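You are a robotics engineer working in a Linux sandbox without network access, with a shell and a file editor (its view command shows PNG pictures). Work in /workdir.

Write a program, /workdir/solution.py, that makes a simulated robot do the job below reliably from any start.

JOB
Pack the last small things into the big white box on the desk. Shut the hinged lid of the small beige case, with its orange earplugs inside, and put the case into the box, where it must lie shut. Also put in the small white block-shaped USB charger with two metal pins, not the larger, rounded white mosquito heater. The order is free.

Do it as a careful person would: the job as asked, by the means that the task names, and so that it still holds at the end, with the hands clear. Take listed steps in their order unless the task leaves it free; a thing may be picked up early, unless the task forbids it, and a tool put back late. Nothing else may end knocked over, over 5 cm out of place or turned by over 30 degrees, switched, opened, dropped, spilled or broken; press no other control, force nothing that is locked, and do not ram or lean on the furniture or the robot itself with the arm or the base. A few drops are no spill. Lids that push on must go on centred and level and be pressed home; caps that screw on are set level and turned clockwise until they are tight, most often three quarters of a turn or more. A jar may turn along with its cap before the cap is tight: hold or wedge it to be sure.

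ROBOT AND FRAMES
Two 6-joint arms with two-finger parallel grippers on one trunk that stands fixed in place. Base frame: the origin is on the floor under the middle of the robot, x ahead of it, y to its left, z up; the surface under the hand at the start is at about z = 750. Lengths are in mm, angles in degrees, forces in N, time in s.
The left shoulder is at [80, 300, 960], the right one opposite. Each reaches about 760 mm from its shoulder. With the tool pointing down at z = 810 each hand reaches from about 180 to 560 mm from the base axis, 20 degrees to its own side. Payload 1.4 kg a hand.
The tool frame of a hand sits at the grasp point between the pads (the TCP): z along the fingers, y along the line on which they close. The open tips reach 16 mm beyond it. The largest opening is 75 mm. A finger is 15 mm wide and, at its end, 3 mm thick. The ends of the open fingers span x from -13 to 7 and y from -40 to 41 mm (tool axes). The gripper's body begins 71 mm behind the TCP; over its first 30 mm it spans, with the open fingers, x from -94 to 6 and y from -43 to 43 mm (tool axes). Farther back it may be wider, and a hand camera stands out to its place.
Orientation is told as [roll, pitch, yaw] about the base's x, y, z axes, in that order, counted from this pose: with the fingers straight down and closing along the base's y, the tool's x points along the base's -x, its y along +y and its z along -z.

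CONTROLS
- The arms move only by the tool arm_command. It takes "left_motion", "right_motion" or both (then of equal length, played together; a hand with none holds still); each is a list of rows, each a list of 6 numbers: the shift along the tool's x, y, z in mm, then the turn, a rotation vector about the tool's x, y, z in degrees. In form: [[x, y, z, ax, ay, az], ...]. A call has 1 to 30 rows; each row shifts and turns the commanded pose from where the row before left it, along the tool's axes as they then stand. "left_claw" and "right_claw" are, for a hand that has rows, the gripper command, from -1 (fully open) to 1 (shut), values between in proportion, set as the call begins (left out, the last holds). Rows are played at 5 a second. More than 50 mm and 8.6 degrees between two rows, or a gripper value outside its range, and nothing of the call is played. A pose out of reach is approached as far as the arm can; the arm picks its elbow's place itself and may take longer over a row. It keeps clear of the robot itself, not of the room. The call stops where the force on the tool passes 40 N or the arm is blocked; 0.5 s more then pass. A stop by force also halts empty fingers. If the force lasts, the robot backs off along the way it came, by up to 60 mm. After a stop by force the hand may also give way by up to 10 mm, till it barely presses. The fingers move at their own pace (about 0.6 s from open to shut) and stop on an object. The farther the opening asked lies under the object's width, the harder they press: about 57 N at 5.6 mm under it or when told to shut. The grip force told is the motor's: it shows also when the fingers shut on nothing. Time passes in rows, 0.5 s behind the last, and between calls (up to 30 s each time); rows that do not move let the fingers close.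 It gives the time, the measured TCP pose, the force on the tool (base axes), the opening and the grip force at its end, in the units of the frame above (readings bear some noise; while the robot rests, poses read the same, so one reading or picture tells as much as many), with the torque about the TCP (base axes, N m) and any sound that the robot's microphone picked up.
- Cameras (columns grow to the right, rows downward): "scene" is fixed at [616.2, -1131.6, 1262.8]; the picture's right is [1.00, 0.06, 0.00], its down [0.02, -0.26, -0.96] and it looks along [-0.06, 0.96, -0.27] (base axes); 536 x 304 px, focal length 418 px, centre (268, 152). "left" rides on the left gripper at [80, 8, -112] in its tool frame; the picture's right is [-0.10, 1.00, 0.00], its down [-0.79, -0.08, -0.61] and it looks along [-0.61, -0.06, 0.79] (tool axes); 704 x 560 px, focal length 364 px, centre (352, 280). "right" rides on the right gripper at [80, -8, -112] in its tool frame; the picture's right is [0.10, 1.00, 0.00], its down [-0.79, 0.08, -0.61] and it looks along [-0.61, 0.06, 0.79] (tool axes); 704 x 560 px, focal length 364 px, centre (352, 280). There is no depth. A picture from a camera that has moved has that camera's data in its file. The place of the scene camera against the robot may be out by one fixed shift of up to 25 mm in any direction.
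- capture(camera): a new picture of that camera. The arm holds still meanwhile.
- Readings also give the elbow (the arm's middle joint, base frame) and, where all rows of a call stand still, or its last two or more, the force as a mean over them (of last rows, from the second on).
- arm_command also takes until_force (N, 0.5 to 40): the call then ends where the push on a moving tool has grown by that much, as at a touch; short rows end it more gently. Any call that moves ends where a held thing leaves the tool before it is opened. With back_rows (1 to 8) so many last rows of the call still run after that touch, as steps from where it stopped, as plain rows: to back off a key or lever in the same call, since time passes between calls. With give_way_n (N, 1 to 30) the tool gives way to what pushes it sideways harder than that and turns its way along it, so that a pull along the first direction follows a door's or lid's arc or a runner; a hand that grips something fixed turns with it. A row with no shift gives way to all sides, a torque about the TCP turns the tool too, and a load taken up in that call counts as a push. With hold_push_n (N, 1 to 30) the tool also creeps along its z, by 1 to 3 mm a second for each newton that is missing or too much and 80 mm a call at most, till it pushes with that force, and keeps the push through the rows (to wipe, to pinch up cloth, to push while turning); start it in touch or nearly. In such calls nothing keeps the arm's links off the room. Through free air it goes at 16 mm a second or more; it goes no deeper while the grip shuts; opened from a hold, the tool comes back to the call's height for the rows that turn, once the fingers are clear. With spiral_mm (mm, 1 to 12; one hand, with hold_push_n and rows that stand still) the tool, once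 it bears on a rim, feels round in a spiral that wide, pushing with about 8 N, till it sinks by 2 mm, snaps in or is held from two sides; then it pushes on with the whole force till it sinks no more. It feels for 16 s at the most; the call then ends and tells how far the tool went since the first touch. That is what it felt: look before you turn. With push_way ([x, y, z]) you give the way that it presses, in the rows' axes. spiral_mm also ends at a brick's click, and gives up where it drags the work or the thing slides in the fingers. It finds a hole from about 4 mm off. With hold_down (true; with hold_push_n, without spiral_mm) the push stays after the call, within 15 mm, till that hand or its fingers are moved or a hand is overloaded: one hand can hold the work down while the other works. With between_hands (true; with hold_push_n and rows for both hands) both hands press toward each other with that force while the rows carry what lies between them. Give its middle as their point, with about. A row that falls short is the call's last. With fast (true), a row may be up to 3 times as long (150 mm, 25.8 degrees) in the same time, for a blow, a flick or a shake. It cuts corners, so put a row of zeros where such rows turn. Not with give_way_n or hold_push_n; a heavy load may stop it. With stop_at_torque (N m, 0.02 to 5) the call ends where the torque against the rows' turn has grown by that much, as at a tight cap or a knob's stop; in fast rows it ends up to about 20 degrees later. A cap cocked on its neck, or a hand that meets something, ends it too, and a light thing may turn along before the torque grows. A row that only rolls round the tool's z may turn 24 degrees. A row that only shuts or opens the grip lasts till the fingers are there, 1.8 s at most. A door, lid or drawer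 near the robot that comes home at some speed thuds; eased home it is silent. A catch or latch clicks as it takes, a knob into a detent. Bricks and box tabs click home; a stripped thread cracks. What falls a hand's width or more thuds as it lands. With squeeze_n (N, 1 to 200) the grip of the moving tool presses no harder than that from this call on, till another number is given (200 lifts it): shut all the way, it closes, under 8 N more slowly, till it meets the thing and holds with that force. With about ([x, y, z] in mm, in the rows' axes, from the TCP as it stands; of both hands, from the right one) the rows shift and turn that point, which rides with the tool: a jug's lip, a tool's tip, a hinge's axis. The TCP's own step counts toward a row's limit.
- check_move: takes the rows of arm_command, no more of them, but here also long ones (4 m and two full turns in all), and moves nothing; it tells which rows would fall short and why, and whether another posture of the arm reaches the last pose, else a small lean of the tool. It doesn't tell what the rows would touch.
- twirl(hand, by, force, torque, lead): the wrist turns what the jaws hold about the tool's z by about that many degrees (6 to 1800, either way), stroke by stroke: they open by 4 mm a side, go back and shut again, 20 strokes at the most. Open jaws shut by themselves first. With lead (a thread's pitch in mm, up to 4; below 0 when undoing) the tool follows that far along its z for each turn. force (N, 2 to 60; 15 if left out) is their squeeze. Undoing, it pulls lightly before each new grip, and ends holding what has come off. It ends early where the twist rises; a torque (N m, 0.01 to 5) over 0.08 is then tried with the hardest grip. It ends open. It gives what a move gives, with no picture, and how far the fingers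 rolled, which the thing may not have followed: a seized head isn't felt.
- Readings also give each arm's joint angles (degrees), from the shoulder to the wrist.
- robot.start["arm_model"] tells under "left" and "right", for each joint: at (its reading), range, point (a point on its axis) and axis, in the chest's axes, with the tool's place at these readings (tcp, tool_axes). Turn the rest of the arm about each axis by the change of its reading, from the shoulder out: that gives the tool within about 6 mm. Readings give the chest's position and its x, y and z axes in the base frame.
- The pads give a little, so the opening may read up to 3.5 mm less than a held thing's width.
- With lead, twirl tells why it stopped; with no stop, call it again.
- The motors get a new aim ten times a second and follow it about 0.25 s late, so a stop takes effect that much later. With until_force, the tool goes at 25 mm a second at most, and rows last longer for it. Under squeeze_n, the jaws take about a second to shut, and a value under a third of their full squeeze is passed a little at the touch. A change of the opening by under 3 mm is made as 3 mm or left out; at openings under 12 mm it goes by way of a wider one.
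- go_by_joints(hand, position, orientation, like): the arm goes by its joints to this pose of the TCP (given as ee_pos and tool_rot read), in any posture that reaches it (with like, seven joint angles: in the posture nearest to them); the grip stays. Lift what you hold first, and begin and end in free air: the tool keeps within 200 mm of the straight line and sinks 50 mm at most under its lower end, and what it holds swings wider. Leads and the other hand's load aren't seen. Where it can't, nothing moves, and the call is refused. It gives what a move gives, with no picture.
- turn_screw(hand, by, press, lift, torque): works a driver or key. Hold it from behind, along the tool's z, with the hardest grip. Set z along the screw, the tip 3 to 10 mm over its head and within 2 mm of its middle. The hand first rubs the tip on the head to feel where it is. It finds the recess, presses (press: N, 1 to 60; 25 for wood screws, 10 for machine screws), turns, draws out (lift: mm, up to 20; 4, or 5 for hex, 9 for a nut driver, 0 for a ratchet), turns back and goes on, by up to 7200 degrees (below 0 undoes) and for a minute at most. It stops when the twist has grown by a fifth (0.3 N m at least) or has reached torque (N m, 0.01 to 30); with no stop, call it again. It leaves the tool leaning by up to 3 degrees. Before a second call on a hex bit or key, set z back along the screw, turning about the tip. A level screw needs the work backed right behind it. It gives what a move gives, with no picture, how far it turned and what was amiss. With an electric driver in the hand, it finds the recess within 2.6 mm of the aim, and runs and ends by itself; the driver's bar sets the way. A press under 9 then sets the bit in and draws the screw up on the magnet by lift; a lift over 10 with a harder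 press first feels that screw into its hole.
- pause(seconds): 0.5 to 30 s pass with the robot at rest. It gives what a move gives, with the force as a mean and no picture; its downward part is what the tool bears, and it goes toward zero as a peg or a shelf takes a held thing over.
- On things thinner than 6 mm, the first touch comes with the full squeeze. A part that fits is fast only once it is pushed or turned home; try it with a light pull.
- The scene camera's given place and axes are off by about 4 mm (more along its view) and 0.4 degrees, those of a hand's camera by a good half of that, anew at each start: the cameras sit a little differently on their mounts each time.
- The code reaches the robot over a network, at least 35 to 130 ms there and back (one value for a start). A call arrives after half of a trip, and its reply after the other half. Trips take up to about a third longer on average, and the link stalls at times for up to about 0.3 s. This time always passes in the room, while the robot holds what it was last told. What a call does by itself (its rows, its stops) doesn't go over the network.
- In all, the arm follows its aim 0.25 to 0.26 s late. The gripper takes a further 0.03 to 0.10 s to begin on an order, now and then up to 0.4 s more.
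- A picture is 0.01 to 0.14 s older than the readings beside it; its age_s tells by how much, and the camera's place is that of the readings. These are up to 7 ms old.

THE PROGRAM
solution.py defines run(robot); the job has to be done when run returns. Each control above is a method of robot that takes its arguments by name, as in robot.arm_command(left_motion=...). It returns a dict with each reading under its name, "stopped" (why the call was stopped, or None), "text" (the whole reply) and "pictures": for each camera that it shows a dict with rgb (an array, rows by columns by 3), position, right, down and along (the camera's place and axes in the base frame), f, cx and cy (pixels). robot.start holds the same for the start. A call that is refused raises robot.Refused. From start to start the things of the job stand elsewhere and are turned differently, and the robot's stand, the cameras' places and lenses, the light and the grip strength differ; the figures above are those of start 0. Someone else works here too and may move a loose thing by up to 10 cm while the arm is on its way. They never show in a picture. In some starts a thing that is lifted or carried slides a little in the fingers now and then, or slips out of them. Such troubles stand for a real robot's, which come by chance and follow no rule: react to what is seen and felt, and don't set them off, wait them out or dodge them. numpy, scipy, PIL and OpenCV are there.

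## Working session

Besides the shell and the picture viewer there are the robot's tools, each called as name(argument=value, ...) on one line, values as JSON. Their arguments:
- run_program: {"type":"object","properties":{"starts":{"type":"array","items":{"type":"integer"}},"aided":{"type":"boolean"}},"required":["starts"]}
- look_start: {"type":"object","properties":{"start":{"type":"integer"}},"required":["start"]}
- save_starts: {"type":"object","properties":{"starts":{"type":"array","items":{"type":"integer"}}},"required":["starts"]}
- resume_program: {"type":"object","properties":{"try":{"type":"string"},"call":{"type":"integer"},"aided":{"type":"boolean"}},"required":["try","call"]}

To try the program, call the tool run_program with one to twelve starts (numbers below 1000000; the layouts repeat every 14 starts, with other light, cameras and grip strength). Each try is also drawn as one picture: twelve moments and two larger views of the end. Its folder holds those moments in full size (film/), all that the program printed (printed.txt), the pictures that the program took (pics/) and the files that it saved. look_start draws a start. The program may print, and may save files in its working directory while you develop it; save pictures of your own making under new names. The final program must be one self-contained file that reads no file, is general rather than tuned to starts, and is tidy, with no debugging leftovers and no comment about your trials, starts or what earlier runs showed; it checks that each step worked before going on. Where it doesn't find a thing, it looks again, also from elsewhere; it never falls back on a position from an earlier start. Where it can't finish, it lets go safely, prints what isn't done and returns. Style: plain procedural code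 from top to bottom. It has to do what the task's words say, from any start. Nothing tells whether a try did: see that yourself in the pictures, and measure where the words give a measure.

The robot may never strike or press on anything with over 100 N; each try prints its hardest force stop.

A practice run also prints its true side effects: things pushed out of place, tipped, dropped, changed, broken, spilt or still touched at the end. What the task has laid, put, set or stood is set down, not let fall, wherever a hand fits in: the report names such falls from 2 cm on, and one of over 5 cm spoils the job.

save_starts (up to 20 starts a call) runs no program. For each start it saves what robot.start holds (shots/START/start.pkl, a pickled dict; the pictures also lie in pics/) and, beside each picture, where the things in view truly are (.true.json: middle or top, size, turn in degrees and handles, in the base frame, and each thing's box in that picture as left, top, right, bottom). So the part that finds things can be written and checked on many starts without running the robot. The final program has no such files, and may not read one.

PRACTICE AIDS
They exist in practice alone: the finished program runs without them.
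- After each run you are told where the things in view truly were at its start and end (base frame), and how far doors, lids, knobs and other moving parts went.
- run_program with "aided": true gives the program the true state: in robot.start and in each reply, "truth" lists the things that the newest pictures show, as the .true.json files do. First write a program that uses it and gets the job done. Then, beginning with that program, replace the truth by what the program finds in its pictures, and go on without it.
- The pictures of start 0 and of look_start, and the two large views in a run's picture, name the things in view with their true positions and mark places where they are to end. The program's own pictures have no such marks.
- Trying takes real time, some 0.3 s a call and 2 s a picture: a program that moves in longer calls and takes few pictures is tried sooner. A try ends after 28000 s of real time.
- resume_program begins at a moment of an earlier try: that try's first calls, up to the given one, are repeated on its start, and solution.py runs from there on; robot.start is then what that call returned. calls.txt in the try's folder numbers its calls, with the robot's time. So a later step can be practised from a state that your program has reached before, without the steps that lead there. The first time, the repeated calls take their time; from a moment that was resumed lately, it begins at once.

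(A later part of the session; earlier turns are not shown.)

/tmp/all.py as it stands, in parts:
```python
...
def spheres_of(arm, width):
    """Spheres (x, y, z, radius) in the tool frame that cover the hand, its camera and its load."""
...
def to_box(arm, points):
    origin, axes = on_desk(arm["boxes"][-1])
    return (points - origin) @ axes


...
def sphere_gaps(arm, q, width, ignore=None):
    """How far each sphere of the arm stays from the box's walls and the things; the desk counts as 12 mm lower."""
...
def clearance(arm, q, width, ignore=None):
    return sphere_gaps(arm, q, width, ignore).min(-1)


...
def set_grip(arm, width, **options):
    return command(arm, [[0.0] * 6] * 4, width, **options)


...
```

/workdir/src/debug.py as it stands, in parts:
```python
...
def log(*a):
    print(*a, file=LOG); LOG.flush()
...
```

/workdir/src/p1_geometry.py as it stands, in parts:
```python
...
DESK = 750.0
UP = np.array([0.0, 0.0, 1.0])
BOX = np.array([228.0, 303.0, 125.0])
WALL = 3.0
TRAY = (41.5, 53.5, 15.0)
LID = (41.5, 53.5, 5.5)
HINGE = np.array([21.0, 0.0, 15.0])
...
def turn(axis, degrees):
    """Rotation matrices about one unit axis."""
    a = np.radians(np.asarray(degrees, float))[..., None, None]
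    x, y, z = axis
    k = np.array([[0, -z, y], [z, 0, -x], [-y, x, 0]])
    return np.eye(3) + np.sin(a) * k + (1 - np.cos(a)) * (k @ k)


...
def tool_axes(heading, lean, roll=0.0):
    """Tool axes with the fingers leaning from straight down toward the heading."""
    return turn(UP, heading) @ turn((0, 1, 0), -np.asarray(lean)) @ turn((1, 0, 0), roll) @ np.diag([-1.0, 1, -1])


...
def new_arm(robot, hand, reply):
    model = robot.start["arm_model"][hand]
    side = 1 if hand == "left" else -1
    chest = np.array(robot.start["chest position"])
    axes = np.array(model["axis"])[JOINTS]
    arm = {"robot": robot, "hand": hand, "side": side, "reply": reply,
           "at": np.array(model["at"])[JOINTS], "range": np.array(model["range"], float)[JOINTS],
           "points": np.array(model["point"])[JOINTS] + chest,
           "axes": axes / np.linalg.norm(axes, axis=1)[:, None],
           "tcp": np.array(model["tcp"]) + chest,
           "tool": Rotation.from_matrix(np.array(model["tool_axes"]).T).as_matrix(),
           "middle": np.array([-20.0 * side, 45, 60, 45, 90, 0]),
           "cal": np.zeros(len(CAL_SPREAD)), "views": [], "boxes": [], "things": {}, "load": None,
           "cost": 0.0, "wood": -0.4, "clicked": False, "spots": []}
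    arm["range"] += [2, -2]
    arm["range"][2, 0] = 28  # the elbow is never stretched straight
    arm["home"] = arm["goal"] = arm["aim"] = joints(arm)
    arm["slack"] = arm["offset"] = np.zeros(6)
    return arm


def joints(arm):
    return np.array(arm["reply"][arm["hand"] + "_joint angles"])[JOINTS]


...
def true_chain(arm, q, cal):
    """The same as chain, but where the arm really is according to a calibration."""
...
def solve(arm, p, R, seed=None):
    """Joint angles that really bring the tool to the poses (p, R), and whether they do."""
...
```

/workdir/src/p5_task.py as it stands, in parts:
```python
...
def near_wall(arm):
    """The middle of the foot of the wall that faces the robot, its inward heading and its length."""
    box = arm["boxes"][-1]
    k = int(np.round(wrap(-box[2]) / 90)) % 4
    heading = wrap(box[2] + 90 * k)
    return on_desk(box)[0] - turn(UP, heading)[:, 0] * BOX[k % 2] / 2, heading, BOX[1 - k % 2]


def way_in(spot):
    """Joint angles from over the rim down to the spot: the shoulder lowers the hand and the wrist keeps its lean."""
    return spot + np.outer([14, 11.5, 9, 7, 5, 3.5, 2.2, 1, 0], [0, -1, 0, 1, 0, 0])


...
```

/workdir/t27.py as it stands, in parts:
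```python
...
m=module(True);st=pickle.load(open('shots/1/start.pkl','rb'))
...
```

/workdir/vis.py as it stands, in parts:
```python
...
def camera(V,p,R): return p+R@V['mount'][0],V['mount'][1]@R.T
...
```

```bash
cd /workdir; cat src/p5_task.py; cat src/debug.py
```

```text
# ---------------------------------------------------------------- shutting the lid

def is_shut(case):
    return case["state"][3] < 7


def plan_lid(arm, case):
    """A path of the shut fingertips that comes down behind the lid and follows it round its hinge.

    An upright lid is only tipped over, by its top, as the light case slides away from a push
    lower down. Fingers that overhang it would press on its edge and jam it, so they lean along
    the hinge or away from the lid where the arm can reach that.
    """
    origin, axes = on_desk(case["state"][:3])
    lid = max(case["state"][3], 0)
    last, radius = (52, 35) if lid > 72 else (0, 28)
    angles = np.radians(np.r_[lid, np.linspace(lid, last, int((lid - last) / 14) + 2)])
    above = np.r_[np.interp(lid, [30, 90], [22, 30]), [11] * (len(angles) - 1)]
    arc = np.c_[above * np.sin(angles) - radius * np.cos(angles), 0 * angles,
                above * np.cos(angles) + radius * np.sin(angles)]
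    arc[0, 2] = max(arc[0, 2], arc[1, 2])
    tips = (HINGE + arc) @ axes.T + origin + np.clip(case["state"][4], -3, 3) * UP
    tips = np.r_[[np.r_[tips[0, :2], DESK + 85]], tips]
    turns, leans, rolls = np.array(np.meshgrid(np.arange(-180, 180, 15), [10, 20, 30, 40], [-15, 0, 15])).reshape(3, -1)
    R = tool_axes(case["state"][2] + turns, leans, rolls)[:, None]
    q, reached = solve(arm, tips - R @ FINGERTIP, R)
    overhang = np.degrees(np.arcsin(R[:, 0, :, 2] @ axes[:, 0]))
    cost = (np.maximum(overhang, 0) / 5 * (lid > 60) + leans / 20 + np.abs(rolls) / 15
            + np.maximum(45 - q[..., 2].min(1), 0) / 10)
    cost[~reached.all(1) | (clearance(arm, q, 0, "case").min(1) < 8)] = np.inf
    best = cost.argmin()
    log(" lid plan", turns[best], leans[best], rolls[best], np.round(overhang[best]), np.round(cost[best], 1), np.round(q[best][:, 2].min()))  #D
    return (q[best], last) if np.isfinite(cost[best]) else None


def push_lid(arm, case):
    """One stroke on the lid. Where that lays the lid down, it is pressed till its catch clicks."""
    plan = plan_lid(arm, case)
    if plan is None or not (travel(arm, plan[0][0], 0) and settle(arm, 4)):
        return False
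    path, last = plan
    arm["clicked"] = False
    if play(arm, path[1:2], step=12.0) and settle(arm, 3.5) and follow(arm, path[2:], 8.0) and last == 0:
        p, R = true_chain(arm, path[-1], arm["cal"])[:2]
        for q in solve(arm, p - np.outer([6, 12, 20, 30], UP), R, path[-1])[0]:
            if arm["clicked"] or not play(arm, [q], step=8.0):
                break
    lift_clear(arm, 50)
    arm["things"]["case"] = dict(case, state=np.r_[case["state"][:3], last, 0])
    return True


# ---------------------------------------------------------------- picking up

PLACING_LEAN = 41


def plan_grip(arm, thing):
    """Joint angles from above a thing down to a grip across it, and the width of that grip.

    The hand leans as it will in the box, so that the thing arrives there level.
    """
    size, state = SIZES[thing["shape"]], thing["state"]
    sides = [0, 180] if thing["shape"] == "charger" else [0, 180, 90, -90]
    turns, leans = np.array(np.meshgrid(sides, [41, 35, 28, 20, 10, 0, -10, -20])).reshape(2, -1)
    widths = np.where(turns % 180 == 0, size[1], size[0])
    R = tool_axes(state[2] + turns, leans)[:, None]
    pad = np.r_[state[:2], DESK + np.clip(state[4], -4, 5) + size[2] - 4.5]
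    q, reached = solve(arm, pad + np.array([58, 32, 16, 0])[:, None] * UP - R @ np.array([-2.0, 0, 7]), R)
    name = thing["shape"].split()[-1]
    gaps = np.array([clearance(arm, path, min(width + 26, 75), name).min() for path, width in zip(q, widths)])
    cost = (PLACING_LEAN - leans) / 10 + (turns % 180 != 0) * 1.5 + np.maximum(12 - gaps, 0) / 3
    cost[~reached.all(1) | (gaps < 4)] = np.inf
    best = cost.argmin()
    log(" grip plan", turns[best], leans[best], np.round(cost[best], 1), np.round(gaps[best]))  #D
    return (q[best], widths[best]) if np.isfinite(cost[best]) else None


def holds(arm):
    return arm["load"] is not None and abs(grip_width(arm) - arm["held width"]) < 7


def still_there(arm, name, thing):
    """A last look from above the grip. Gives the thing's best known state, or None if it has moved."""
    view = look(arm)
    seen = view["things"].get(name)
    if seen is None or seen["score"] < 0.8:
        seen = fit_thing(view, camera_of(arm, view), thing["shape"], thing["state"])
    change = seen["state"] - thing["state"]
    log(" still there", np.round(change, 1), np.round(seen["score"], 2))  #D
    if seen["score"] < 0.3 or np.linalg.norm(change[:2]) > 10 or abs(wrap(change[2], 180)) > 12:
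        return None
    arm["things"][name] = seen if seen["score"] > 0.8 and seen["shape"] == thing["shape"] else thing
    return arm["things"][name]


def pick_up(arm, name, thing):
    plan = plan_grip(arm, thing)
    if plan is None or not travel(arm, plan[0][0], min(plan[1] + 26, 75)):
        return False
    thing = still_there(arm, name, thing)
    plan = thing and plan_grip(arm, thing)
    if plan is None:
        return False
    path, width = plan
    if not (travel(arm, path[1], min(width + 26, 75), name) and settle(arm)
            and play(arm, path[2:], step=10.0) and settle(arm)):
        lift_clear(arm)
        return False
    set_grip(arm, 0, squeeze_n=35)
    set_grip(arm, 0)
    p, R = hand_pose(arm)
    origin, axes = on_desk(thing["state"][:3])
    size = np.add(SIZES[thing["shape"]], [2 * PIN_LENGTH * (thing["shape"] == "charger"), 0, 0])
    block = np.mgrid[-0.5:0.6:0.5, -0.5:0.6:0.5, 0:2].reshape(3, -1).T * size
    arm["load"] = (block @ axes.T + origin + thing["state"][4] * UP - p) @ R
    arm["held width"], arm["way back"] = width - 1.5, path
    if holds(arm):
        del arm["things"][name]
        if play(arm, path[-2::-1], step=15.0) and holds(arm):
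            return True
        let_go(arm)
        return False
    arm["load"] = None
    set_grip(arm, min(grip_width(arm) + 25, 75))
    lift_clear(arm)
    return False


def let_go(arm):
    """Sets what the hand still holds back on the desk where it came from."""
    if arm["load"] is not None and grip_width(arm) > 10:
        path = arm["way back"]
        if travel(arm, path[0]) and settle(arm):
            play(arm, path[1:], step=10.0)
        set_grip(arm, min(grip_width(arm) + 20, 75))
        arm["load"] = None
        lift_clear(arm)
    arm["load"] = None


# ---------------------------------------------------------------- setting down in the box

def near_wall(arm):
    """The middle of the foot of the wall that faces the robot, its inward heading and its length."""
    box = arm["boxes"][-1]
    k = int(np.round(wrap(-box[2]) / 90)) % 4
    heading = wrap(box[2] + 90 * k)
    return on_desk(box)[0] - turn(UP, heading)[:, 0] * BOX[k % 2] / 2, heading, BOX[1 - k % 2]


def way_in(spot):
    """Joint angles from over the rim down to the spot: the shoulder lowers the hand and the wrist keeps its lean."""
    return spot + np.outer([14, 11.5, 9, 7, 5, 3.5, 2.2, 1, 0], [0, -1, 0, 1, 0, 0])


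def plan_spot(arm, width, margin):
    """Joint angles that bring the load lowest in the box, off the walls and the spots that are taken.

    The hand dips in with the near wall between its body and its camera. The margin
    is for the hand's front part, which passes the rim.
    """
    foot, heading, length = near_wall(arm)
    frame = turn(UP, heading)
    margins = np.r_[np.where(spheres_of(arm, width)[:, 2] > -95, margin, 4), [10] * 6]

    def height(q):
        p, R = true_chain(arm, q, arm["cal"])[:2]
        return p[2] + arm["load"][::2].mean(0) @ R[2] - DESK

    def limits(q):
        p, R = true_chain(arm, q, arm["cal"])[:2]
        depth, along, _ = (p - foot) @ frame
        apart = [np.linalg.norm(to_box(arm, p)[:2] - spot[:2]) - 52 for spot in arm["spots"]]
        return np.r_[sphere_gaps(arm, way_in(q)[[4, 5, 6, 7, 8]], width).min(0) - margins, depth - 55,
                     length / 2 - 45 - abs(along), height(q) - 17, 12 - 100 * R[2, 1], 12 + 100 * R[2, 1], apart]

    seeds = []
    for along in sorted(np.arange(62 - length / 2, length / 2 - 60, 15), key=lambda y: -arm["side"] * y):
        leans = np.arange(40, 66, 3)
        q = solve(arm, foot + np.c_[32 + leans, along + 0 * leans, 20 + leans] @ frame.T, tool_axes(heading, leans))[0]
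        slack = np.minimum([limits(seed).min() for seed in q], 0)
        seeds.append((slack.max(), q[slack.argmax()]))
    options = []
    for _, seed in sorted(seeds, key=lambda item: -item[0])[:4]:
        fit = minimize(lambda q: (height(q) - 0.2 * q[2]) / 10, seed, method="SLSQP", bounds=arm["range"],
                       constraints={"type": "ineq", "fun": limits}, options={"maxiter": 60, "ftol": 1e-3})
        if limits(fit.x).min() > -1 and height(fit.x) < 55 and clearance(arm, way_in(fit.x), width).min() > 2:
            options.append(fit)
    return min(options, key=lambda fit: fit.fun).x if options else None


def sight_rim(arm, width, margin):
    """Measures the box afresh from a little way before the spot and from right above it, then plans the spot."""
    for attempt in range(4):
        spot, stand, seen = plan_spot(arm, width, margin), len(arm["boxes"]), False
        if spot is None:
            return None
        p, R = true_chain(arm, way_in(spot)[0], arm["cal"])[:2]
        frame = turn(UP, near_wall(arm)[1])
        before = solve(arm, p + frame @ [-100 - 15 * attempt, 0, 45], turn(frame[:, 1], 6) @ R, spot)[0]
        for q in (before, way_in(spot)[0] + [0, -2, 0, 2, 0, 0]):
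            if not (travel(arm, q) and holds(arm)):
                return None
            rest(arm, 1.0)
            seen = look(arm)["box seen"] or seen
            if len(arm["boxes"]) != stand:
                break
        if seen and len(arm["boxes"]) == stand:
            return plan_spot(arm, width, margin)
    return None


def put_in_box(arm):
    """Carries the load into the box and sets it down. Tells whether it got that far."""
    width = min(grip_width(arm) + 10, 75)
    for margin in (9, 13, 17):
        spot = sight_rim(arm, width, margin)
        if spot is None or not (travel(arm, way_in(spot)[0]) and holds(arm)):
            return False
        rest(arm, 1.0)
        path = way_in(spot)
        heights = true_chain(arm, path, arm["cal"])[0][:, 2]
        log(" entry", np.round(true_chain(arm, path[[0, 4, 8]], arm["cal"])[0]).tolist(), np.round(clearance(arm, path, width)), np.round(spot))  #D
        free = follow(arm, path[1:], 5.0)
        for _ in range(3):
            rest(arm, 1.0)
            if not (free and holds(arm)) or hand_pose(arm)[0][2] < heights[-1] + 4:
                break
            free = follow(arm, path[-1:], 5.0)
        p = hand_pose(arm)[0]
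        log(" down", free, np.round(p, 1), np.round(clearance(arm, joints(arm), width), 1))  #D
        arrived = p[2] < heights[-1] + 15 or not holds(arm)
        if arrived:
            set_grip(arm, width)
            arm["load"] = None
            arm["spots"].append(to_box(arm, p))
        follow(arm, path[heights > p[2] + 5][::-1], 8.0)
        if arrived:
            return True
    return False


def peek(arm, earlier=None):
    """The floor of the box as seen from above, as a map of colours with 2 mm to the pixel."""
    foot, heading, _ = near_wall(arm)
    if earlier and earlier["stand"] == len(arm["boxes"]):
        q = earlier["q"]
    else:
        q = aim_camera(arm, foot + turn(UP, heading) @ [80, 60 * arm["side"], 20], 270, heading - 120 * arm["side"], 0)
    if q is None or not travel(arm, q, 0):
        return None
    view = look(arm)
    origin, axes = on_desk(arm["boxes"][-1])
    half = BOX / 2 - 8
    grid = np.mgrid[-half[0]:half[0]:2, -half[1]:half[1]:2, 20:21][..., 0].transpose(1, 2, 0)
    pixels = project(view, camera_of(arm, view), grid @ axes.T + origin)
    colours = np.stack([sample(cv2.GaussianBlur(layer, (0, 0), 1.5), pixels) for layer in cv2.split(view["rgb"])], -1)
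    return {"q": q, "stand": len(arm["boxes"]), "colours": np.log(colours + 10), "shown": sample(view["free"], pixels) > 0.99}


def news_in_box(before, after):
    """The areas (mm2) of what has come into the box between two peeks, and of what is orange in it."""
    if before is None or after is None:
        return 0, 0
    shown = before["shown"] & after["shown"]
    changes = [after["colours"] - np.roll(before["colours"], (i, j), (0, 1)) for i in range(-4, 5) for j in range(-4, 5)]
    changes = [np.abs(change - np.median(change[shown], axis=0)).max(-1) * shown for change in changes]
    new = cv2.morphologyEx(np.uint8(min(changes, key=np.sum) > 0.14), cv2.MORPH_OPEN, np.ones((5, 5), np.uint8)) > 0
    redness = after["colours"][..., 0] - after["colours"][..., 1]
    log(" news", 4 * new.sum(), 4 * (new & (redness > np.median(redness[shown]) + 0.4)).sum())  #D
    PEEKS.append((before, after, new))  #D
    return 4 * new.sum(), 4 * (new & (redness > np.median(redness[shown]) + 0.4)).sum()


# ---------------------------------------------------------------- the job

def pack(arm, name):
    """Gets one thing into the box, trying again after whatever goes wrong on the way."""
    before, heading, presses = peek(arm), None, 0
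    for _ in range(12):
        thing = examine(arm, name, heading)
        if thing is None:
            break
        if name == "case" and (not is_shut(thing) or (not arm["clicked"] and presses < 2)):
            presses += is_shut(thing)
            push_lid(arm, thing)
            heading = bearing(arm, thing["state"])
            heading += wrap(thing["state"][2] + 90 - heading, 180)
        elif pick_up(arm, name, thing):
            if not put_in_box(arm):
                let_go(arm)
            elif news_in_box(before, peek(arm, before))[0] > 300:
                return True
    return False


def run(robot):
    todo, reply = ["charger", "case"], robot.start
    for hand in ("right",):
        arm = new_arm(robot, hand, reply)
        if survey(arm):
            todo = [name for name in todo if not pack(arm, name)]
        travel(arm, arm["home"], 75)
        reply = arm["reply"]
        if not todo:
            break
    print("Not done:", todo)




import pickle, time
np.set_printoptions(precision=1, suppress=True, linewidth=200)
LOG = open("log.txt", "w")
DUMP = []
PEEKS = []
def log(*a):
    print(*a, file=LOG); LOG.flush()
def truth_of(r):
    o = ""
    for t in r.get("truth", []):
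        n = t["name"]
        if "lid" in n and "case" in n: o += " lid %.0f" % t["now"]
        elif "beige" in n or "usb charger" in n or "big white" in n:
            o += " %s %s y%.0f t%.0f" % (n.split()[-1], "%.0f,%.0f,%.0f" % tuple(t["centre"]), t["yaw"], t["tilt"])
    return o
KNOWN = ("stopped", "text", "time_s", "truth", "pictures", "chest", "left", "right")
def trace(arm):
    r = arm["reply"]; h = arm["hand"]
    extra = {k: v for k, v in r.items() if not k.startswith(KNOWN)}
    DUMP.append(("move", h, arm["aim"], {k: v for k, v in r.items() if k not in ("text", "pictures")}))
    log("   >%d t%.0f" % (len(DUMP), r["time_s"]), np.round(hand_pose(arm)[0], 1), "F", np.round(r[h + "_wrist_force"]), "w", r[h + "_grip_width"], r[h + "_grip_force"], truth_of(r), extra or "", r["stopped"] or "")
    if r["stopped"]: print("t%.0f" % r["time_s"], r["stopped"][:150])
def trace_view(arm, view):
    DUMP.append(("look", arm["hand"], arm["cal"], list(arm["boxes"]), view["things"], arm["load"]))
    log("   @%d LOOK" % len(DUMP), view["box seen"], {n: (t["shape"][:4], np.round(t["state"], 1), round(float(t["score"]), 2)) for n, t in view["things"].items()})
main = run
def run(robot):
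    try:
        main(robot)
    finally:
        pickle.dump(({k: v for k, v in robot.start.items() if k != "pictures"}, DUMP), open("dump.pkl", "wb"))
        pickle.dump(PEEKS, open("peeks.pkl", "wb"))
```

```bash
cd /workdir; cat src/p2_box.py
```

```text
# ---------------------------------------------------------------- pictures

def project(view, camera, points):
    eye, axes = camera
    local = (points - eye) @ axes.T
    return local[..., :2] / np.maximum(local[..., 2:], 5) * view["f"] + view["centre"]


def sample(image, pixels):
    grid = np.clip(pixels, -9, 2000).astype(np.float32).reshape(len(pixels), -1, 2)
    return cv2.remap(image, grid, None, cv2.INTER_LINEAR, borderMode=cv2.BORDER_CONSTANT).reshape(pixels.shape[:-1])


def cover(view, camera, bodies, grow):
    """Mask of the pixels that these convex bodies take up."""
    mask = np.zeros(view["blue"].shape, np.uint8)
    for points in bodies:
        pixels = np.clip(project(view, camera, np.array(points, float)), -5000, 5000)
        cv2.fillConvexPoly(mask, cv2.convexHull(np.int32(np.rint(pixels))), 1)
    return cv2.dilate(mask, np.ones((2 * grow + 1, 2 * grow + 1), np.uint8)) > 0


def make_view(arm, picture):
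    """Colour maps of a hand camera's picture, its place on the hand, and what the hand hides."""
    p, R = chain(arm, joints(arm))[:2]
    axes = Rotation.from_matrix([picture["right"], picture["down"], picture["along"]]).as_matrix()
    rgb = cv2.GaussianBlur(picture["rgb"].astype(np.float32), (0, 0), 0.8) + 3
    view = {"q": joints(arm), "f": picture["f"], "centre": np.array([picture["cx"], picture["cy"]]) - 0.5,
            "mount": (R.T @ (picture["position"] - p), axes @ R), "rgb": rgb,
            "blue": np.log(rgb[..., 2] / rgb[..., 1]), "red": np.log(rgb[..., 0] / rgb[..., 1]),
            "light": np.log(cv2.GaussianBlur(picture["rgb"].mean(2, np.float32), (0, 0), 0.6) + 8)}
    finger = [(3, -1, 15), (3, 4, 15), (-8, -1, 15), (-8, 4, 15), (8, -1, -64), (8, 27, -64), (6, 20, -50),
              (-80, -1, -60), (-80, 27, -60)]
    bodies = [[(x, y, z) for x in (9, -90) for y in (-45, 45) for z in (-64, -100)]]
    bodies += [[(x, s * (grip_width(arm) / 2 + y), z) for x, y, z in finger] for s in (-1, 1)]
    if arm["load"] is not None:
        bodies.append(arm["load"])
    hidden = cover(view, view["mount"], bodies, 5)
    hidden[:3] = hidden[-3:] = hidden[:, :3] = hidden[:, -3:] = True
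    view["free"] = np.float32(~hidden)
    lit = ~hidden & (rgb[..., 1] > 30)
    if lit.any():
        arm["wood"] = min(arm["wood"], np.percentile(view["blue"][lit], 15))
    view["wood"] = arm["wood"]
    view["pale"] = rgb[..., 2] - np.exp(view["wood"]) * rgb[..., 1]
    return view


def cameras(arm, q, mount, cal):
    """Place and axes (rows: right, down, along) of the hand's camera at joint angles q."""
    p, R = true_chain(arm, q, cal)[:2]
    return p + apply(R, cal[18:21] + mount[0]), mount[1] @ flip(R @ rotation(cal[21:24]))


def camera_of(arm, view):
    return cameras(arm, view["q"], view["mount"], arm["cal"])


def seen_from(camera, place):
    """The camera in the frame of something that stands on the desk."""
    origin, axes = on_desk(place)
    return apply(flip(axes), camera[0] - origin), camera[1] @ axes


# ---------------------------------------------------------------- the box and the calibration

CORNERS = np.array([[-1, -1, 0], [1, -1, 0], [1, 1, 0], [-1, 1, 0]], float)


def box_edges(eye):
    """The edges in view: the bright rim, and the steps from wood to white round the walls."""
    top = BOX[2] * UP
    foot, rim = CORNERS * BOX / 2, CORNERS * (BOX - WALL) / 2 + top
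    seen = [(eye - foot[i]) @ (CORNERS[i] + CORNERS[(i + 1) % 4]) > 5 for i in range(4)]
    edges = []
    for i in range(4):
        j = (i + 1) % 4
        if eye[2] > BOX[2] + 15 or seen[i]:
            edges.append((rim[i], rim[j], True))
        if seen[i]:
            edges.append((foot[j], foot[i], False))
        if seen[i] and not seen[i - 1]:
            edges.append((foot[i], foot[i] + top, False))
        if seen[i] and not seen[j]:
            edges.append((foot[j] + top, foot[j], False))
    return edges


def trace_box(view, camera, reach):
    """Finds the box's edges within reach pixels of where the camera expects them.

    Gives rows of (point on the box, normal and offset of its line in the picture, weight),
    the summed weight of the edges found, and the most that this sum could be.
    """
    marks, score, possible = [], 0.0, 0.0
    offsets = np.linspace(-reach, reach, 41)
    first, last = np.mgrid[:41, :41]
    for a, b, is_rim in box_edges(camera[0]):
        points = a + np.linspace(0.04, 0.96, 60)[:, None] * (b - a)
        pixels, depth = project(view, camera, points), (points - camera[0]) @ camera[1][2]
        shown = (sample(view["free"], pixels) > 0.99) & (depth > 20)
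        points, pixels, depth = points[shown], pixels[shown], depth[shown]
        length = np.linalg.norm(pixels[-1] - pixels[0]) if len(pixels) >= 8 else 0
        if length < 25:
            continue
        along = (pixels[-1] - pixels[0]) / length
        normal = np.array([-along[1], along[0]])
        share = (pixels - pixels[0]) @ along / length
        grid = pixels[:, None] + offsets[:, None] * normal
        if is_rim:
            aside = (1.5 + 0.56 * WALL * view["f"] / depth)[:, None, None] * normal
            beside = np.maximum(sample(view["light"], grid + aside), sample(view["light"], grid - aside))
            response = (sample(view["light"], grid) - beside) / 0.25
        else:
            response = (sample(view["blue"], grid + 1.5 * normal) - sample(view["blue"], grid - 1.5 * normal)) / 0.5
        response = np.sqrt(np.clip(response, 0, 1) * sample(view["free"], grid))
        line = np.rint(first[..., None] * (1 - share) + last[..., None] * share).astype(int)
        votes = response[np.arange(len(share)), line].mean(-1) - 0.02 * np.abs(first - last) * reach / length
        i, j = np.unravel_index(votes.argmax(), votes.shape)
        size = min(1, np.sqrt(len(share) / 30 * length / 120))
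        possible += size
        if votes[i, j] < 0.4:
            continue
        peak = np.maximum(votes - 0.9 * votes[i, j], 0) * (np.abs(first - i) + np.abs(last - j) < 14)
        for end, index in ((0, first), (-1, last)):
            offset = (peak * offsets[index]).sum() / peak.sum()
            marks.append(np.r_[points[end], normal, pixels[end] @ normal + offset, votes[i, j] * size])
        score += votes[i, j] * size
    return np.array(marks).reshape(-1, 7), score, possible


def mark_errors(pixels, marks):
    return ((pixels * marks[:, 3:5]).sum(1) - marks[:, 5]) * marks[:, 6]


def follow_box(view, camera, box, reaches=(30, 15, 6, 3)):
    """Nudges the camera till the outline of a box near this place lies on the picture's edges."""
    eye, axes = seen_from(camera, box)
    nudge = np.zeros(6)

    def nudged(x):
        return eye + x[:3], rotation(x[3:]) @ axes

    for reach in reaches:
        marks, score, possible = trace_box(view, nudged(nudge), reach)
        if not len(marks):
            break
        nudge = least_squares(lambda x: np.r_[2 * mark_errors(project(view, nudged(x), marks[:, :3]), marks),
                                              x / [20, 20, 20, 5, 5, 5]], nudge, loss="soft_l1", max_nfev=30).x
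    miss = mark_errors(project(view, nudged(nudge), marks[:, :3]), marks)
    score -= 0.05 * np.minimum(miss ** 2, 4).sum() + 0.1 * (nudge[2] / 20) ** 2
    return {"box": np.array(box, float), "marks": marks, "score": score, "possible": possible}


def search_box(view, camera):
    """Tries the box everywhere on the desk, and traces it where its walls, foot and rim fit best."""
    def near(mask):
        distance = cv2.distanceTransform(np.uint8(~mask), cv2.DIST_L2, 3)
        return np.exp(-distance / 10) * view["free"]

    window = np.ones((7, 7), np.uint8)
    lit = (view["light"] > np.log(35)) & (view["free"] > 0)
    white = (view["blue"] > view["wood"] + 0.35) & lit
    steps = near(white & (cv2.morphologyEx(view["blue"], cv2.MORPH_GRADIENT, window) > 0.3))
    ridges = near(white & (cv2.morphologyEx(view["light"], cv2.MORPH_TOPHAT, window) > 0.12))
    white = cv2.GaussianBlur((2 * np.float32(white) - 1) * view["free"], (0, 0), 3)
    places = np.mgrid[520:960:20, -360:361:20, -90:90:7.5].reshape(3, -1).T
    eyes, axes = seen_from(camera, places)

    def mean_at(image, points):
        local = (points - eyes[:, None]) @ flip(axes)
        return sample(image, local[..., :2] / np.maximum(local[..., 2:], 5) * view["f"] + view["centre"]).mean(1)

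    merit = np.zeros(len(places))
    for a, b in zip(CORNERS, np.roll(CORNERS, -1, 0)):
        foot = np.linspace(a, b, 10) * BOX / 2
        facing = (eyes - foot[0]) @ (a + b) > 5
        merit += 0.5 * mean_at(white, foot + 60 * UP) + mean_at(ridges, foot + BOX[2] * UP)
        merit += facing * (mean_at(steps, foot) - np.maximum(mean_at(white, foot + 12 * (a + b)), -0.5) - 0.5)
    fits = []
    for _ in range(12):
        place = places[merit.argmax()]
        fits.append(follow_box(view, camera, place, (40, 30, 15, 6, 3)))
        merit[(np.abs(places[:, :2] - place[:2]).max(1) < 35) & (np.abs(wrap(places[:, 2] - place[2], 180)) < 12)] = -9
    return max(fits, key=lambda fit: fit["score"])


def calibrate(arm, views, boxes):
    """The calibration and the box's places (one for each time it was moved) that best explain the views."""
    marks = np.concatenate([view["marks"] for view in views])
    owner = np.concatenate([[k] * len(view["marks"]) for k, view in enumerate(views)])
    q, stand = np.array([view["q"] for view in views]), [view["stand"] for view in views]
    mounts = [np.array([view["mount"][k] for view in views]) for k in (0, 1)]
    boxes, count = np.array(boxes), len(CAL_SPREAD)

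    def errors(x):
        places = x[count:].reshape(-1, 3)
        eyes, axes = seen_from(cameras(arm, q, mounts, x[:count] * CAL_SPREAD), places[stand])
        local = apply(axes[owner], marks[:, :3] - eyes[owner])
        pixels = local[:, :2] / np.maximum(local[:, 2:], 5) * views[0]["f"] + views[0]["centre"]
        miss = mark_errors(pixels, marks)
        return np.r_[miss / (1 + miss ** 2 / 4) ** 0.25, x[:count], (places - boxes).ravel() / 100]

    fit = least_squares(errors, np.r_[arm["cal"] / CAL_SPREAD, boxes.ravel()], max_nfev=30, x_scale="jac")
    return fit.x[:count] * CAL_SPREAD, list(fit.x[count:].reshape(-1, 3)), fit.cost


def learn(arm, view):
    """Refines the calibration by the box's edges in a view, and notices if the box was moved."""
    camera = camera_of(arm, view)
    fit = {"score": 0, "possible": 9}
    if arm["boxes"]:
        fit = follow_box(view, camera, arm["boxes"][-1], (30, 15, 6, 3) if len(arm["views"]) < 5 else (15, 6, 3))
    if fit["possible"] > 3 and fit["score"] < 0.7 * fit["possible"]:
        other = search_box(view, camera)
        if other["score"] > max(2.8, fit["score"] + 0.8):
            fit = other
    log("  box %.1f of %.1f" % (fit["score"], fit["possible"]))  #D
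    if fit["score"] < 1.5:
        return False
    entry = {key: view[key] for key in ("q", "mount", "f", "centre")}
    entry["marks"] = fit["marks"]
    options = []
    if arm["boxes"]:
        if abs(wrap(fit["box"][2] - arm["boxes"][-1][2])) > 90:
            entry["marks"] = fit["marks"] * [-1, -1, 1, 1, 1, 1, 1]
            fit["box"][2] = wrap(fit["box"][2] + 180)
        options.append((arm["views"], arm["boxes"]))
    if fit["score"] > 2.8:
        options.append((arm["views"], arm["boxes"] + [fit["box"]]) if len(arm["views"]) > 3 else ([], [fit["box"]]))
    for views, boxes in options:
        entry["stand"] = len(boxes) - 1
        cal, boxes, cost = calibrate(arm, views + [entry], boxes)
        log("  cost %.1f -> %.1f" % (arm["cost"], cost), np.round(boxes[-1], 1), len(boxes), len(views))  #D
        if cost < arm["cost"] + 25:
            arm.update(cal=cal, boxes=boxes, cost=cost, views=views + [entry])
            return True
    return False
```

```bash
cd /workdir; cat src/p3_things.py; cat t27.py; cat x3.py; cat lg.sh pl.sh; cat dev.py; ls runs | tail -30
```

```text
# ---------------------------------------------------------------- the case and the charger

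def rounded_block(size, corner, top, foot):
    """Points on the surface of a block that stands on the origin and has rounded edges."""
    points = []
    for radius, height, sense in ((top, size[2] - top, 1), (foot, foot, -1)):
        for rise in np.radians([0, 30, 60, 90]):
            out = max(corner - radius * (1 - np.cos(rise)), 0)
            for k, (sx, sy) in enumerate(((1, 1), (-1, 1), (-1, -1), (1, -1))):
                for a in np.radians([0, 30, 60, 90]) + k * np.pi / 2:
                    points.append([sx * (size[0] / 2 - corner) + out * np.cos(a),
                                   sy * (size[1] / 2 - corner) + out * np.sin(a),
                                   height + sense * radius * np.sin(rise)])
    return np.array(points)


TRAY_POINTS = rounded_block(TRAY, 7.5, 7, 8)
LID_POINTS = rounded_block(LID, 4, 1.5, 1.5) + [0.5, 0, TRAY[2] + 0.5] - HINGE
SIZES = {"case": (TRAY[0], TRAY[1], TRAY[2] + LID[2]), "charger": BLOCK,
         "upright charger": (BLOCK[2], BLOCK[1], BLOCK[0])}
BLOCK_POINTS = {shape: rounded_block(SIZES[shape], 3, 3, 3) for shape in ("charger", "upright charger")}


def bodies_of(shape, state):
    """The convex parts of a thing at state (x, y, yaw, lid angle, height). The hinge is on the +x side."""
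    origin, axes = on_desk(state[:3])
    if shape == "case":
        parts = [TRAY_POINTS, LID_POINTS @ turn((0, 1, 0), state[3]).T + HINGE]
    else:
        parts = [BLOCK_POINTS[shape]]
    return np.array(parts) @ axes.T + origin + state[4] * UP


def trace_thing(view, camera, shape, state, reach):
    """Finds the step from wood to pale along a thing's outline.

    Gives rows of (part, two model points, share between them, normal, offset), the number of
    outline samples that were in view, and the number of all of them.
    """
    pixels = project(view, camera, bodies_of(shape, state)).astype(np.float32)
    hulls = [cv2.convexHull(part, returnPoints=False)[:, 0] for part in pixels]
    offsets = np.arange(-reach, reach + 0.1, 0.5)
    marks, shown, whole = [np.zeros((0, 7))], 0, 0
    for k, hull in enumerate(hulls):
        corners = pixels[k, hull]
        sides = np.roll(corners, -1, 0) - corners
        lengths = np.linalg.norm(sides, axis=1) + 1e-6
        ends = np.r_[0, np.cumsum(lengths)]
        run = np.linspace(0, ends[-1], 80, endpoint=False)
        side = np.searchsorted(ends, run, "right") - 1
        share = (run - ends[side]) / lengths[side]
        at = corners[side] + share[:, None] * sides[side]
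        normal = np.c_[-sides[side, 1], sides[side, 0]] / lengths[side, None]
        outer = np.ones(len(run), bool)
        if len(hulls) > 1:
            other = pixels[1 - k, hulls[1 - k]]
            outer = np.array([cv2.pointPolygonTest(other, (float(u), float(v)), True) < -1 for u, v in at])
        usable = outer & (sample(view["clear"], at) > 0.99)
        whole, shown = whole + outer.sum(), shown + usable.sum()
        grid = at[:, None] + offsets[:, None] * normal[:, None]
        step = sample(view["pale"], grid + normal[:, None]) - sample(view["pale"], grid - normal[:, None])
        step = np.maximum(step, 0) * sample(view["clear"], grid)
        best = (step * (1 - 0.4 * (offsets / reach) ** 2)).argmax(1)
        weight = np.maximum(step - 0.6 * step[np.arange(len(best)), best][:, None], 0)
        weight = weight * (np.abs(offsets - offsets[best][:, None]) <= 2) + 1e-9
        edge = at + ((weight @ offsets) / weight.sum(1))[:, None] * normal
        usable &= sample(view["blue"], edge + 2.5 * normal) - sample(view["blue"], edge - 2.5 * normal) > 0.12
        marks.append(np.c_[np.full(len(run), k), hull[side], np.roll(hull, -1)[side], share, normal,
                           (edge * normal).sum(1)][usable])
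    return np.concatenate(marks), shown, whole


def outline_errors(view, camera, shape, state, marks):
    pixels = project(view, camera, bodies_of(shape, state))
    part, a, b = marks[:, :3].T.astype(int)
    share = marks[:, 3:4]
    return ((pixels[part, a] * (1 - share) + pixels[part, b] * share) * marks[:, 4:6]).sum(1) - marks[:, 6]


def fit_thing(view, camera, shape, start):
    """Fits a thing's outline to the picture; its score is the share of the outline that is met."""
    def errors(x):
        return np.r_[outline_errors(view, camera, shape, x, marks), (x - start) / [15, 15, 15, 30, 0.4],
                     x[3] - np.clip(x[3], -3, 118)]

    state = start
    scale = max(1.0, 0.5 * view["f"] / np.linalg.norm(on_desk(state[:3])[0] - camera[0]))
    for reach in (7, 4, 3, 2):
        marks, shown, whole = trace_thing(view, camera, shape, state, reach * scale)
        if len(marks) < 20:
            return {"shape": shape, "state": state, "score": 0.0}
        state = least_squares(errors, state, loss="cauchy", f_scale=reach * scale / 2.5, max_nfev=12).x
    met = (np.abs(errors(state)[:len(marks)]) < scale).sum()
    return {"shape": shape, "state": state, "score": met / max(shown, 0.8 * whole) * (abs(state[4]) < 12)}


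def desk_point(view, camera, pixel, height):
    ray = np.r_[(pixel - view["centre"]) / view["f"], 1] @ camera[1]
    return camera[0] + ray * (DESK + height - camera[0][2]) / min(ray[2], -1e-3)


def guess_things(view, camera, blob):
    """For each shape, the states whose silhouettes overlap a blob best."""
    rows, columns = np.nonzero(blob)
    middle = np.array([columns.mean(), rows.mean()])
    window = np.s_[max(rows.min() - 60, 0):rows.max() + 60, max(columns.min() - 60, 0):columns.max() + 60]
    corner = np.array([window[1].start, window[0].start])
    blob, clear = blob[window], view["clear"][window] > 0
    guesses = []
    for shape, lids, sweep in (("case", (0,), 180), ("case", (30, 60, 100), 360), ("charger", (0,), 180),
                               ("upright charger", (0,), 90)):
        tries = []
        for lid in lids:
            for yaw in range(0, sweep, 15):
                state = np.r_[desk_point(view, camera, middle, 13)[:2], yaw, lid, 0]
                for _ in range(2):
                    mask = np.zeros(blob.shape, np.uint8)
                    for part in project(view, camera, bodies_of(shape, state)) - corner:
                        cv2.fillConvexPoly(mask, cv2.convexHull(np.int32(np.rint(np.clip(part, -5000, 5000)))), 1)
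                    mask = (mask > 0) & clear
                    overlap = (mask & blob).sum() / (mask | blob).sum()
                    if mask.any():
                        centroid = np.argwhere(mask).mean(0)[::-1] + corner
                        state[:2] += (desk_point(view, camera, middle, 13) - desk_point(view, camera, centroid, 13))[:2]
                tries.append((overlap, state))
        tries.sort(key=lambda item: -item[0])
        guesses += [(overlap, shape, state) for overlap, state in tries[:3] if overlap > 0.55]
    return guesses


def find_things(arm, view):
    """The case and the charger, as far as this view shows them on the desk outside the box."""
    camera = camera_of(arm, view)
    origin, axes = on_desk(arm["boxes"][-1])
    box = np.concatenate([CORNERS * BOX / 2, CORNERS * BOX / 2 + BOX[2] * UP])
    box = np.linspace(box[:, None], box[None], 9).reshape(-1, 3) @ axes.T + origin
    box = box[(box - camera[0]) @ camera[1][2] > 20]
    view["clear"] = view["free"] * ~cover(view, camera, [box] if len(box) else [], 4)
    blue = np.where((view["clear"] > 0) & (view["rgb"][..., 1] > 18), view["blue"], view["wood"])
    blue = cv2.GaussianBlur(np.float32(np.maximum(blue, view["wood"])), (0, 0), 1)
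    pale = np.uint8(cv2.morphologyEx(blue, cv2.MORPH_TOPHAT, np.ones((141, 141), np.uint8)) > 0.27)
    pale = cv2.morphologyEx(pale, cv2.MORPH_OPEN, np.ones((3, 3), np.uint8))
    pale = cv2.morphologyEx(pale, cv2.MORPH_CLOSE, cv2.getStructuringElement(cv2.MORPH_ELLIPSE, (9, 9)))
    found = {}
    for contour in cv2.findContours(pale, cv2.RETR_EXTERNAL, cv2.CHAIN_APPROX_NONE)[0]:
        point = desk_point(view, camera, contour[:, 0].mean(0), 13)
        depth = (point - camera[0]) @ camera[1][2]
        if not (200 < point[0] < 800 and abs(point[1]) < 550
                and 450 < cv2.contourArea(contour) * (depth / view["f"]) ** 2 < 7000):
            continue
        blob = cv2.drawContours(np.zeros_like(pale), [contour], 0, 1, -1)
        around = cv2.dilate(blob, np.ones((11, 11), np.uint8)) > blob
        on_wood = (view["clear"][around] > 0) & (view["blue"][around] < view["wood"] + 0.35)
        if on_wood.mean() < 0.72:
            continue
        fits = [dict(fit_thing(view, camera, shape, state), overlap=overlap)
                for overlap, shape, state in guess_things(view, camera, blob > 0)]
        log("  blob", np.round(point[:2]), [(f["shape"][:4], round(float(f["overlap"]), 2), round(float(f["score"]), 2)) for f in sorted(fits, key=lambda f: -f["score"])[:4]])  #D
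        if fits:
            best = max(fits, key=lambda fit: fit["score"] + 0.5 * fit["overlap"])
            name = best["shape"].split()[-1]
            if best["score"] > max(0.6, found.get(name, {}).get("score", 0)):
                found[name] = best
    return found


from dev import *
import time
m=module(True);st=pickle.load(open('shots/1/start.pkl','rb'))
def show(arm,q,w):
    p,R=m.true_chain(arm,q,arm['cal'])[:2];foot,h,_=m.near_wall(arm);F=m.turn(m.UP,h)
    return '%s %s e%.0f bottom %.0f top %.0f %s'%(((p-foot)@F).round(),m.Rotation.from_matrix(F.T@R@np.diag([-1,1,-1])).as_euler('xyz',True).round(),q[2],p[2]+arm['load'][::2].mean(0)@R[2],m.true_chain(arm,m.way_in(q)[0],arm['cal'])[0][2],m.clearance(arm,m.way_in(q),w)[:5].round())
np.set_printoptions(precision=0)
for s in (0,2,3,5,11,13):
    st,D=pickle.load(open('runs/012_start%d/dump.pkl'%s,'rb'))
    L=[d for d in D if d[0]=='look'];loads=[d[5] for d in L if d[5] is not None];L=L[7]
    arm=m.new_arm(fake(st),'right',st);arm['cal'],arm['boxes']=L[2],L[3];o='';t=time.time()
    for w,load in ((38,loads[0]),(64,loads[-1])):
        arm['load']=load
        q=m.plan_spot(arm,w,9)
        if q is None: o+=' none';break
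        arm['spots'].append(m.to_box(arm,m.true_chain(arm,q,arm['cal'])[0]));o+=' | '+show(arm,q,w)
    print(s,o.replace('. ',' ').replace('.]',']'),'%.1f'%(time.time()-t))

def revive(robot, run, call):
    import types
    st, D = pickle.load(open("/workdir/runs/%s/dump.pkl" % run, "rb"))
    arm = new_arm(types.SimpleNamespace(start=st), "right", st)
    arm["robot"], arm["reply"] = robot, robot.start
    looks = [d for d in D[:call] if d[0] == "look"]
    arm["cal"], arm["boxes"] = looks[-1][2], looks[-1][3]
    arm["aim"] = arm["goal"] = [d for d in D[:call] if d[0] == "move"][-1][2]
    return arm, D
def show(arm, name="beige"):
    r = arm["reply"]
    print("%.2f" % r["time_s"], joints(arm)[1:4], r["right_ee_pos"], np.round(r["right_wrist_force"]), [t["centre"] for t in r.get("truth", []) if name in t["name"]])
#!/bin/bash
grep -v '^  box\|^  cost\|^  blob' $1/log.txt | sed 's/charger 500,-130,763 y-89 t90//; s/box 736,-13,812 y-91 t0//; s/array(//g; s/, dtype[^)]*)//; s/  */ /g' | cut -c1-${2:-170}
#!/bin/bash
# placing part of a log: $1 run, $2 which entry
awk -v n=$2 '/ entry/{c++} c==n{print; if(/news|travel/)exit}' $1/log.txt | sed -E 's/ lid [-0-9]+//; s/ F / F/; s/ w [0-9.]+ [0-9.]+//; s/ case 480,[05]*,757 y-90 t0//; s/ y-9[0-9] t0//; s/  */ /g' | awk '/follow/{sub(/\] \[.*/,"]");printf "%s\n",$0;next} /^ >/{printf "%s",substr($0,1,135); next} {print}' 
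"""offline loader of the parts"""
import glob,types,pickle,re,numpy as np
np.set_printoptions(precision=1,suppress=True,linewidth=200)
def source(): return ''.join(open(f).read() for f in sorted(glob.glob('/workdir/src/p*.py')))
def module(verbose=True):
    m=types.ModuleType('m');exec(compile(source(),'/tmp/all.py','exec'),m.__dict__);open('/tmp/all.py','w').write(source())
    m.log=print if verbose else (lambda *a:None)
    return m
def fake(st): return types.SimpleNamespace(start=st)
002_start1
003_start4
004_start1
005_start1
006_start3
007_start0
007_start11
007_start13
007_start2
007_start4
007_start5
007_start7
007_start9
008_start1
009_start1
010_start1
011_start1
011_start3
012_start0
012_start11
012_start13
012_start2
012_start3
012_start5
013_start11
014_start2
015_start2
016_start2
017_start11
```

View /workdir/start0/pics/000_scene.png

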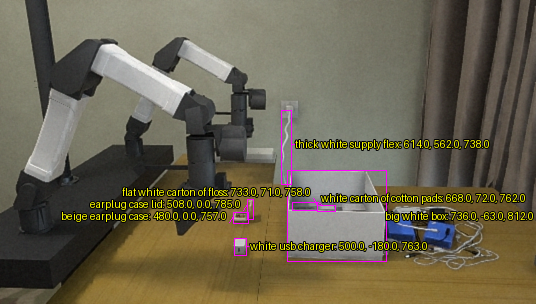

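```bash
cd /workdir; cp -r src old/src_v2; python3 - <<'E'
import re
s=open('src/p5_task.py').read()
a=s.index('def plan_spot'); b=s.index('def sight_rim')
s=s[:a]+'''def load_foot(arm, q):
    """The middle of the underside of the load."""
    p, R = true_chain(arm, q, arm["cal"])[:2]
    return p + R @ arm["load"][::2].mean(0)


def lowest_reach(arm, width, margin, onto=None):
    """Joint angles that bring the load lowest in the box: onto a packed thing, or else clear of those.

    The hand dips in with the near wall between its body and its camera. The margin
    is for the hand's front part, which passes the rim; it grows where reach is to spare.
    """
    foot, heading, length = near_wall(arm)
    frame = turn(UP, heading)
    front = np.r_[spheres_of(arm, width)[:, 2] > -95, [False] * 6]
    margins = np.r_[np.where(front[:-6], margin, 4), [10] * 6]
    floor = DESK + CONTENTS + (0 if onto is None else onto[2])

    def limits(x):
        p, R = true_chain(arm, x[:6], arm["cal"])[:2]
        load = load_foot(arm, x[:6])
        depth, along, _ = (p - foot) @ frame
        if onto is None:
            place = [np.linalg.norm(to_box(arm, load)[:2] - spot[:2]) - 50 for spot in arm["packed"]]
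        else:
            place = 5 + np.outer([1, -1], to_box(arm, load)[:2] - onto[:2]).ravel()
        gaps = sphere_gaps(arm, way_in(x[:6])[4:], width).min(0) - margins - x[6] * front
        return np.r_[gaps, depth - 45, length / 2 - 45 - abs(along), load[2] - floor, 12 + 100 * R[2, 1] * np.array([1, -1]), place]

    seeds = []
    for along in np.arange(62 - length / 2, length / 2 - 60, 15) * -arm["side"] * -1:
        leans = np.arange(40, 66, 3)
        q = solve(arm, foot + np.c_[32 + leans, along + 0 * leans, 20 + leans] @ frame.T, tool_axes(heading, leans))[0]
        seeds.append(max((np.r_[seed, 0] for seed in q), key=lambda x: limits(x).min()))
    fits = [minimize(lambda x: (load_foot(arm, x[:6])[2] - DESK - 0.2 * x[2] - 0.8 * x[6]) / 10, seed, method="SLSQP",
                     bounds=[*arm["range"], (0, 6)], constraints={"type": "ineq", "fun": limits},
                     options={"maxiter": 60, "ftol": 1e-3})
            for seed in sorted(seeds, key=lambda x: -min(limits(x).min(), 0))[:4]]
    fits = [fit for fit in fits if limits(fit.x).min() > -1 and clearance(arm, way_in(fit.x[:6]), width).min() > 2]
    if not fits:
        return np.inf, None
    spot = min(fits, key=lambda fit: fit.fun).x[:6]
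    log("  spot", onto is not None, np.round(load_foot(arm, spot)), np.round(min(fits, key=lambda fit: fit.fun).x))  #D
    return load_foot(arm, spot)[2] - floor, spot


def plan_spot(arm, width, margin):
    """Where to set the load down: on a spot of its own, or on a packed thing if the arm reaches no other."""
    options = [lowest_reach(arm, width, margin)]
    if options[0][0] > 6:
        options += [lowest_reach(arm, width, margin, onto) for onto in arm["packed"]]
    short, spot = min(options, key=lambda option: option[0])
    return spot if short < 35 else None


'''+s[b:]
s=s.replace('''            set_grip(arm, width)
            arm["load"] = None
            arm["spots"].append(to_box(arm, p))
''','''            arm["packed"].append(np.r_[to_box(arm, load_foot(arm, joints(arm)))[:2], np.linalg.norm(arm["load"][1] - arm["load"][0])])
            set_grip(arm, width)
            arm["load"] = None
''')
s=s.replace('todo, reply = ["charger", "case"]','todo, reply = ["case", "charger"]')
s=s.replace('np.arange(62 - length / 2, length / 2 - 60, 15) * -arm["side"] * -1','np.arange(62 - length / 2, length / 2 - 60, 15) * -arm["side"]')
open('src/p5_task.py','w').write(s)
s=open('src/p1_geometry.py').read()
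s=s.replace('"spots": []','"packed": []').replace('WALL = 3.0\n','WALL = 3.0\nCONTENTS = 22.0  # about how high the things in the box lie\n')
open('src/p1_geometry.py','w').write(s)
s=open('t27.py').read()
s=s.replace("((38,loads[0]),(64,loads[-1]))","((64,loads[-1]),(38,loads[0]))").replace("arm['spots'].append(m.to_box(arm,m.true_chain(arm,q,arm['cal'])[0]))","arm['packed'].append(np.r_[m.to_box(arm,m.load_foot(arm,q))[:2],21])")
open('t27.py','w').write(s)
E
python3 t27.py
```

```text
  spot False [ 709. -124.  776.] [15. 79. 28. 28. 96. 13.  6.]
  spot False [721. -75. 784.] [20. 80. 28. 20. 98. 13.  6.]
  spot True [ 713. -129.  793.] [16. 71. 42. 17. 98. 13.  6.]
0  | [ 82 -69  45] [ 10 -44  -5] e28 bottom 776 top 917 [43 39 31 23 18] | [ 85 -70  64] [ 10 -48  -7] e42 bottom 793 top 934 [41 37 40 38 28] 3.0
  spot False [677. -88. 772.] [20. 73. 37. 21. 99. 19.  6.]
  spot False [687. -39. 772.] [ 24.  79.  28.  20. 102.  20.   6.]
2  | [ 80 -69  42] [  9 -41  -5] e37 bottom 772 top 911 [38 34 27 21 16] | [ 86 -21  48] [ 10 -46  -4] e28 bottom 772 top 920 [35 37 39 33 22] 2.2
  spot False [728. -65. 794.] [ 21.  80.  28.  20. 102.  10.   5.]
  spot True [733. -70. 793.] [ 21.  78.  34.  15. 104.  11.   6.]
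3  | [ 90 -71  59] [ 11 -53  -5] e28 bottom 794 top 932 [53 44 34 25 16] | [ 92 -72  62] [ 12 -55  -7] e34 bottom 793 top 934 [54 51 46 37 24] 2.7
  spot False [726. -76. 791.] [19. 80. 28. 21. 98. 18.  6.]
  spot False [736. -27. 799.] [22. 81. 28. 12. 96. 14.  3.]
  spot True [731. -81. 793.] [ 20.  75.  40.  11. 101.  19.   6.]
5  | [ 92 -69  58] [ 11 -52  -3] e28 bottom 791 top 930 [54 46 35 25 17] | [ 93 -72  64] [ 12 -56  -7] e40 bottom 793 top 935 [53 50 47 37 25] 2.6
  spot False [729. -78. 796.] [ 20.  80.  28.  23. 103.  13.   0.]
  spot False [743. -30. 804.] [ 24.  82.  28.  12. 105.  11.   1.]
  spot True [733. -83. 793.] [ 20.  77.  35.  17. 104.  13.   2.]
11  | [ 84 -78  60] [ 11 -53  -7] e28 bottom 796 top 931 [48 38 28 20 12] | [ 87 -82  64] [ 12 -55  -9] e35 bottom 793 top 935 [48 45 39 30 21] 2.7
  spot False [729. -83. 792.] [ 19.  80.  28.  23. 101.  18.   1.]
  spot False [745. -35. 803.] [ 24.  81.  28.  13. 106.  18.   2.]
  spot True [734. -88. 793.] [ 19.  78.  30.  23. 102.  19.   2.]
13  | [ 84 -78  59] [ 10 -52  -6] e28 bottom 792 top 930 [47 38 28 20 12] | [ 85 -81  66] [ 11 -53  -8] e30 bottom 793 top 936 [46 43 40 32 24] 2.5
```

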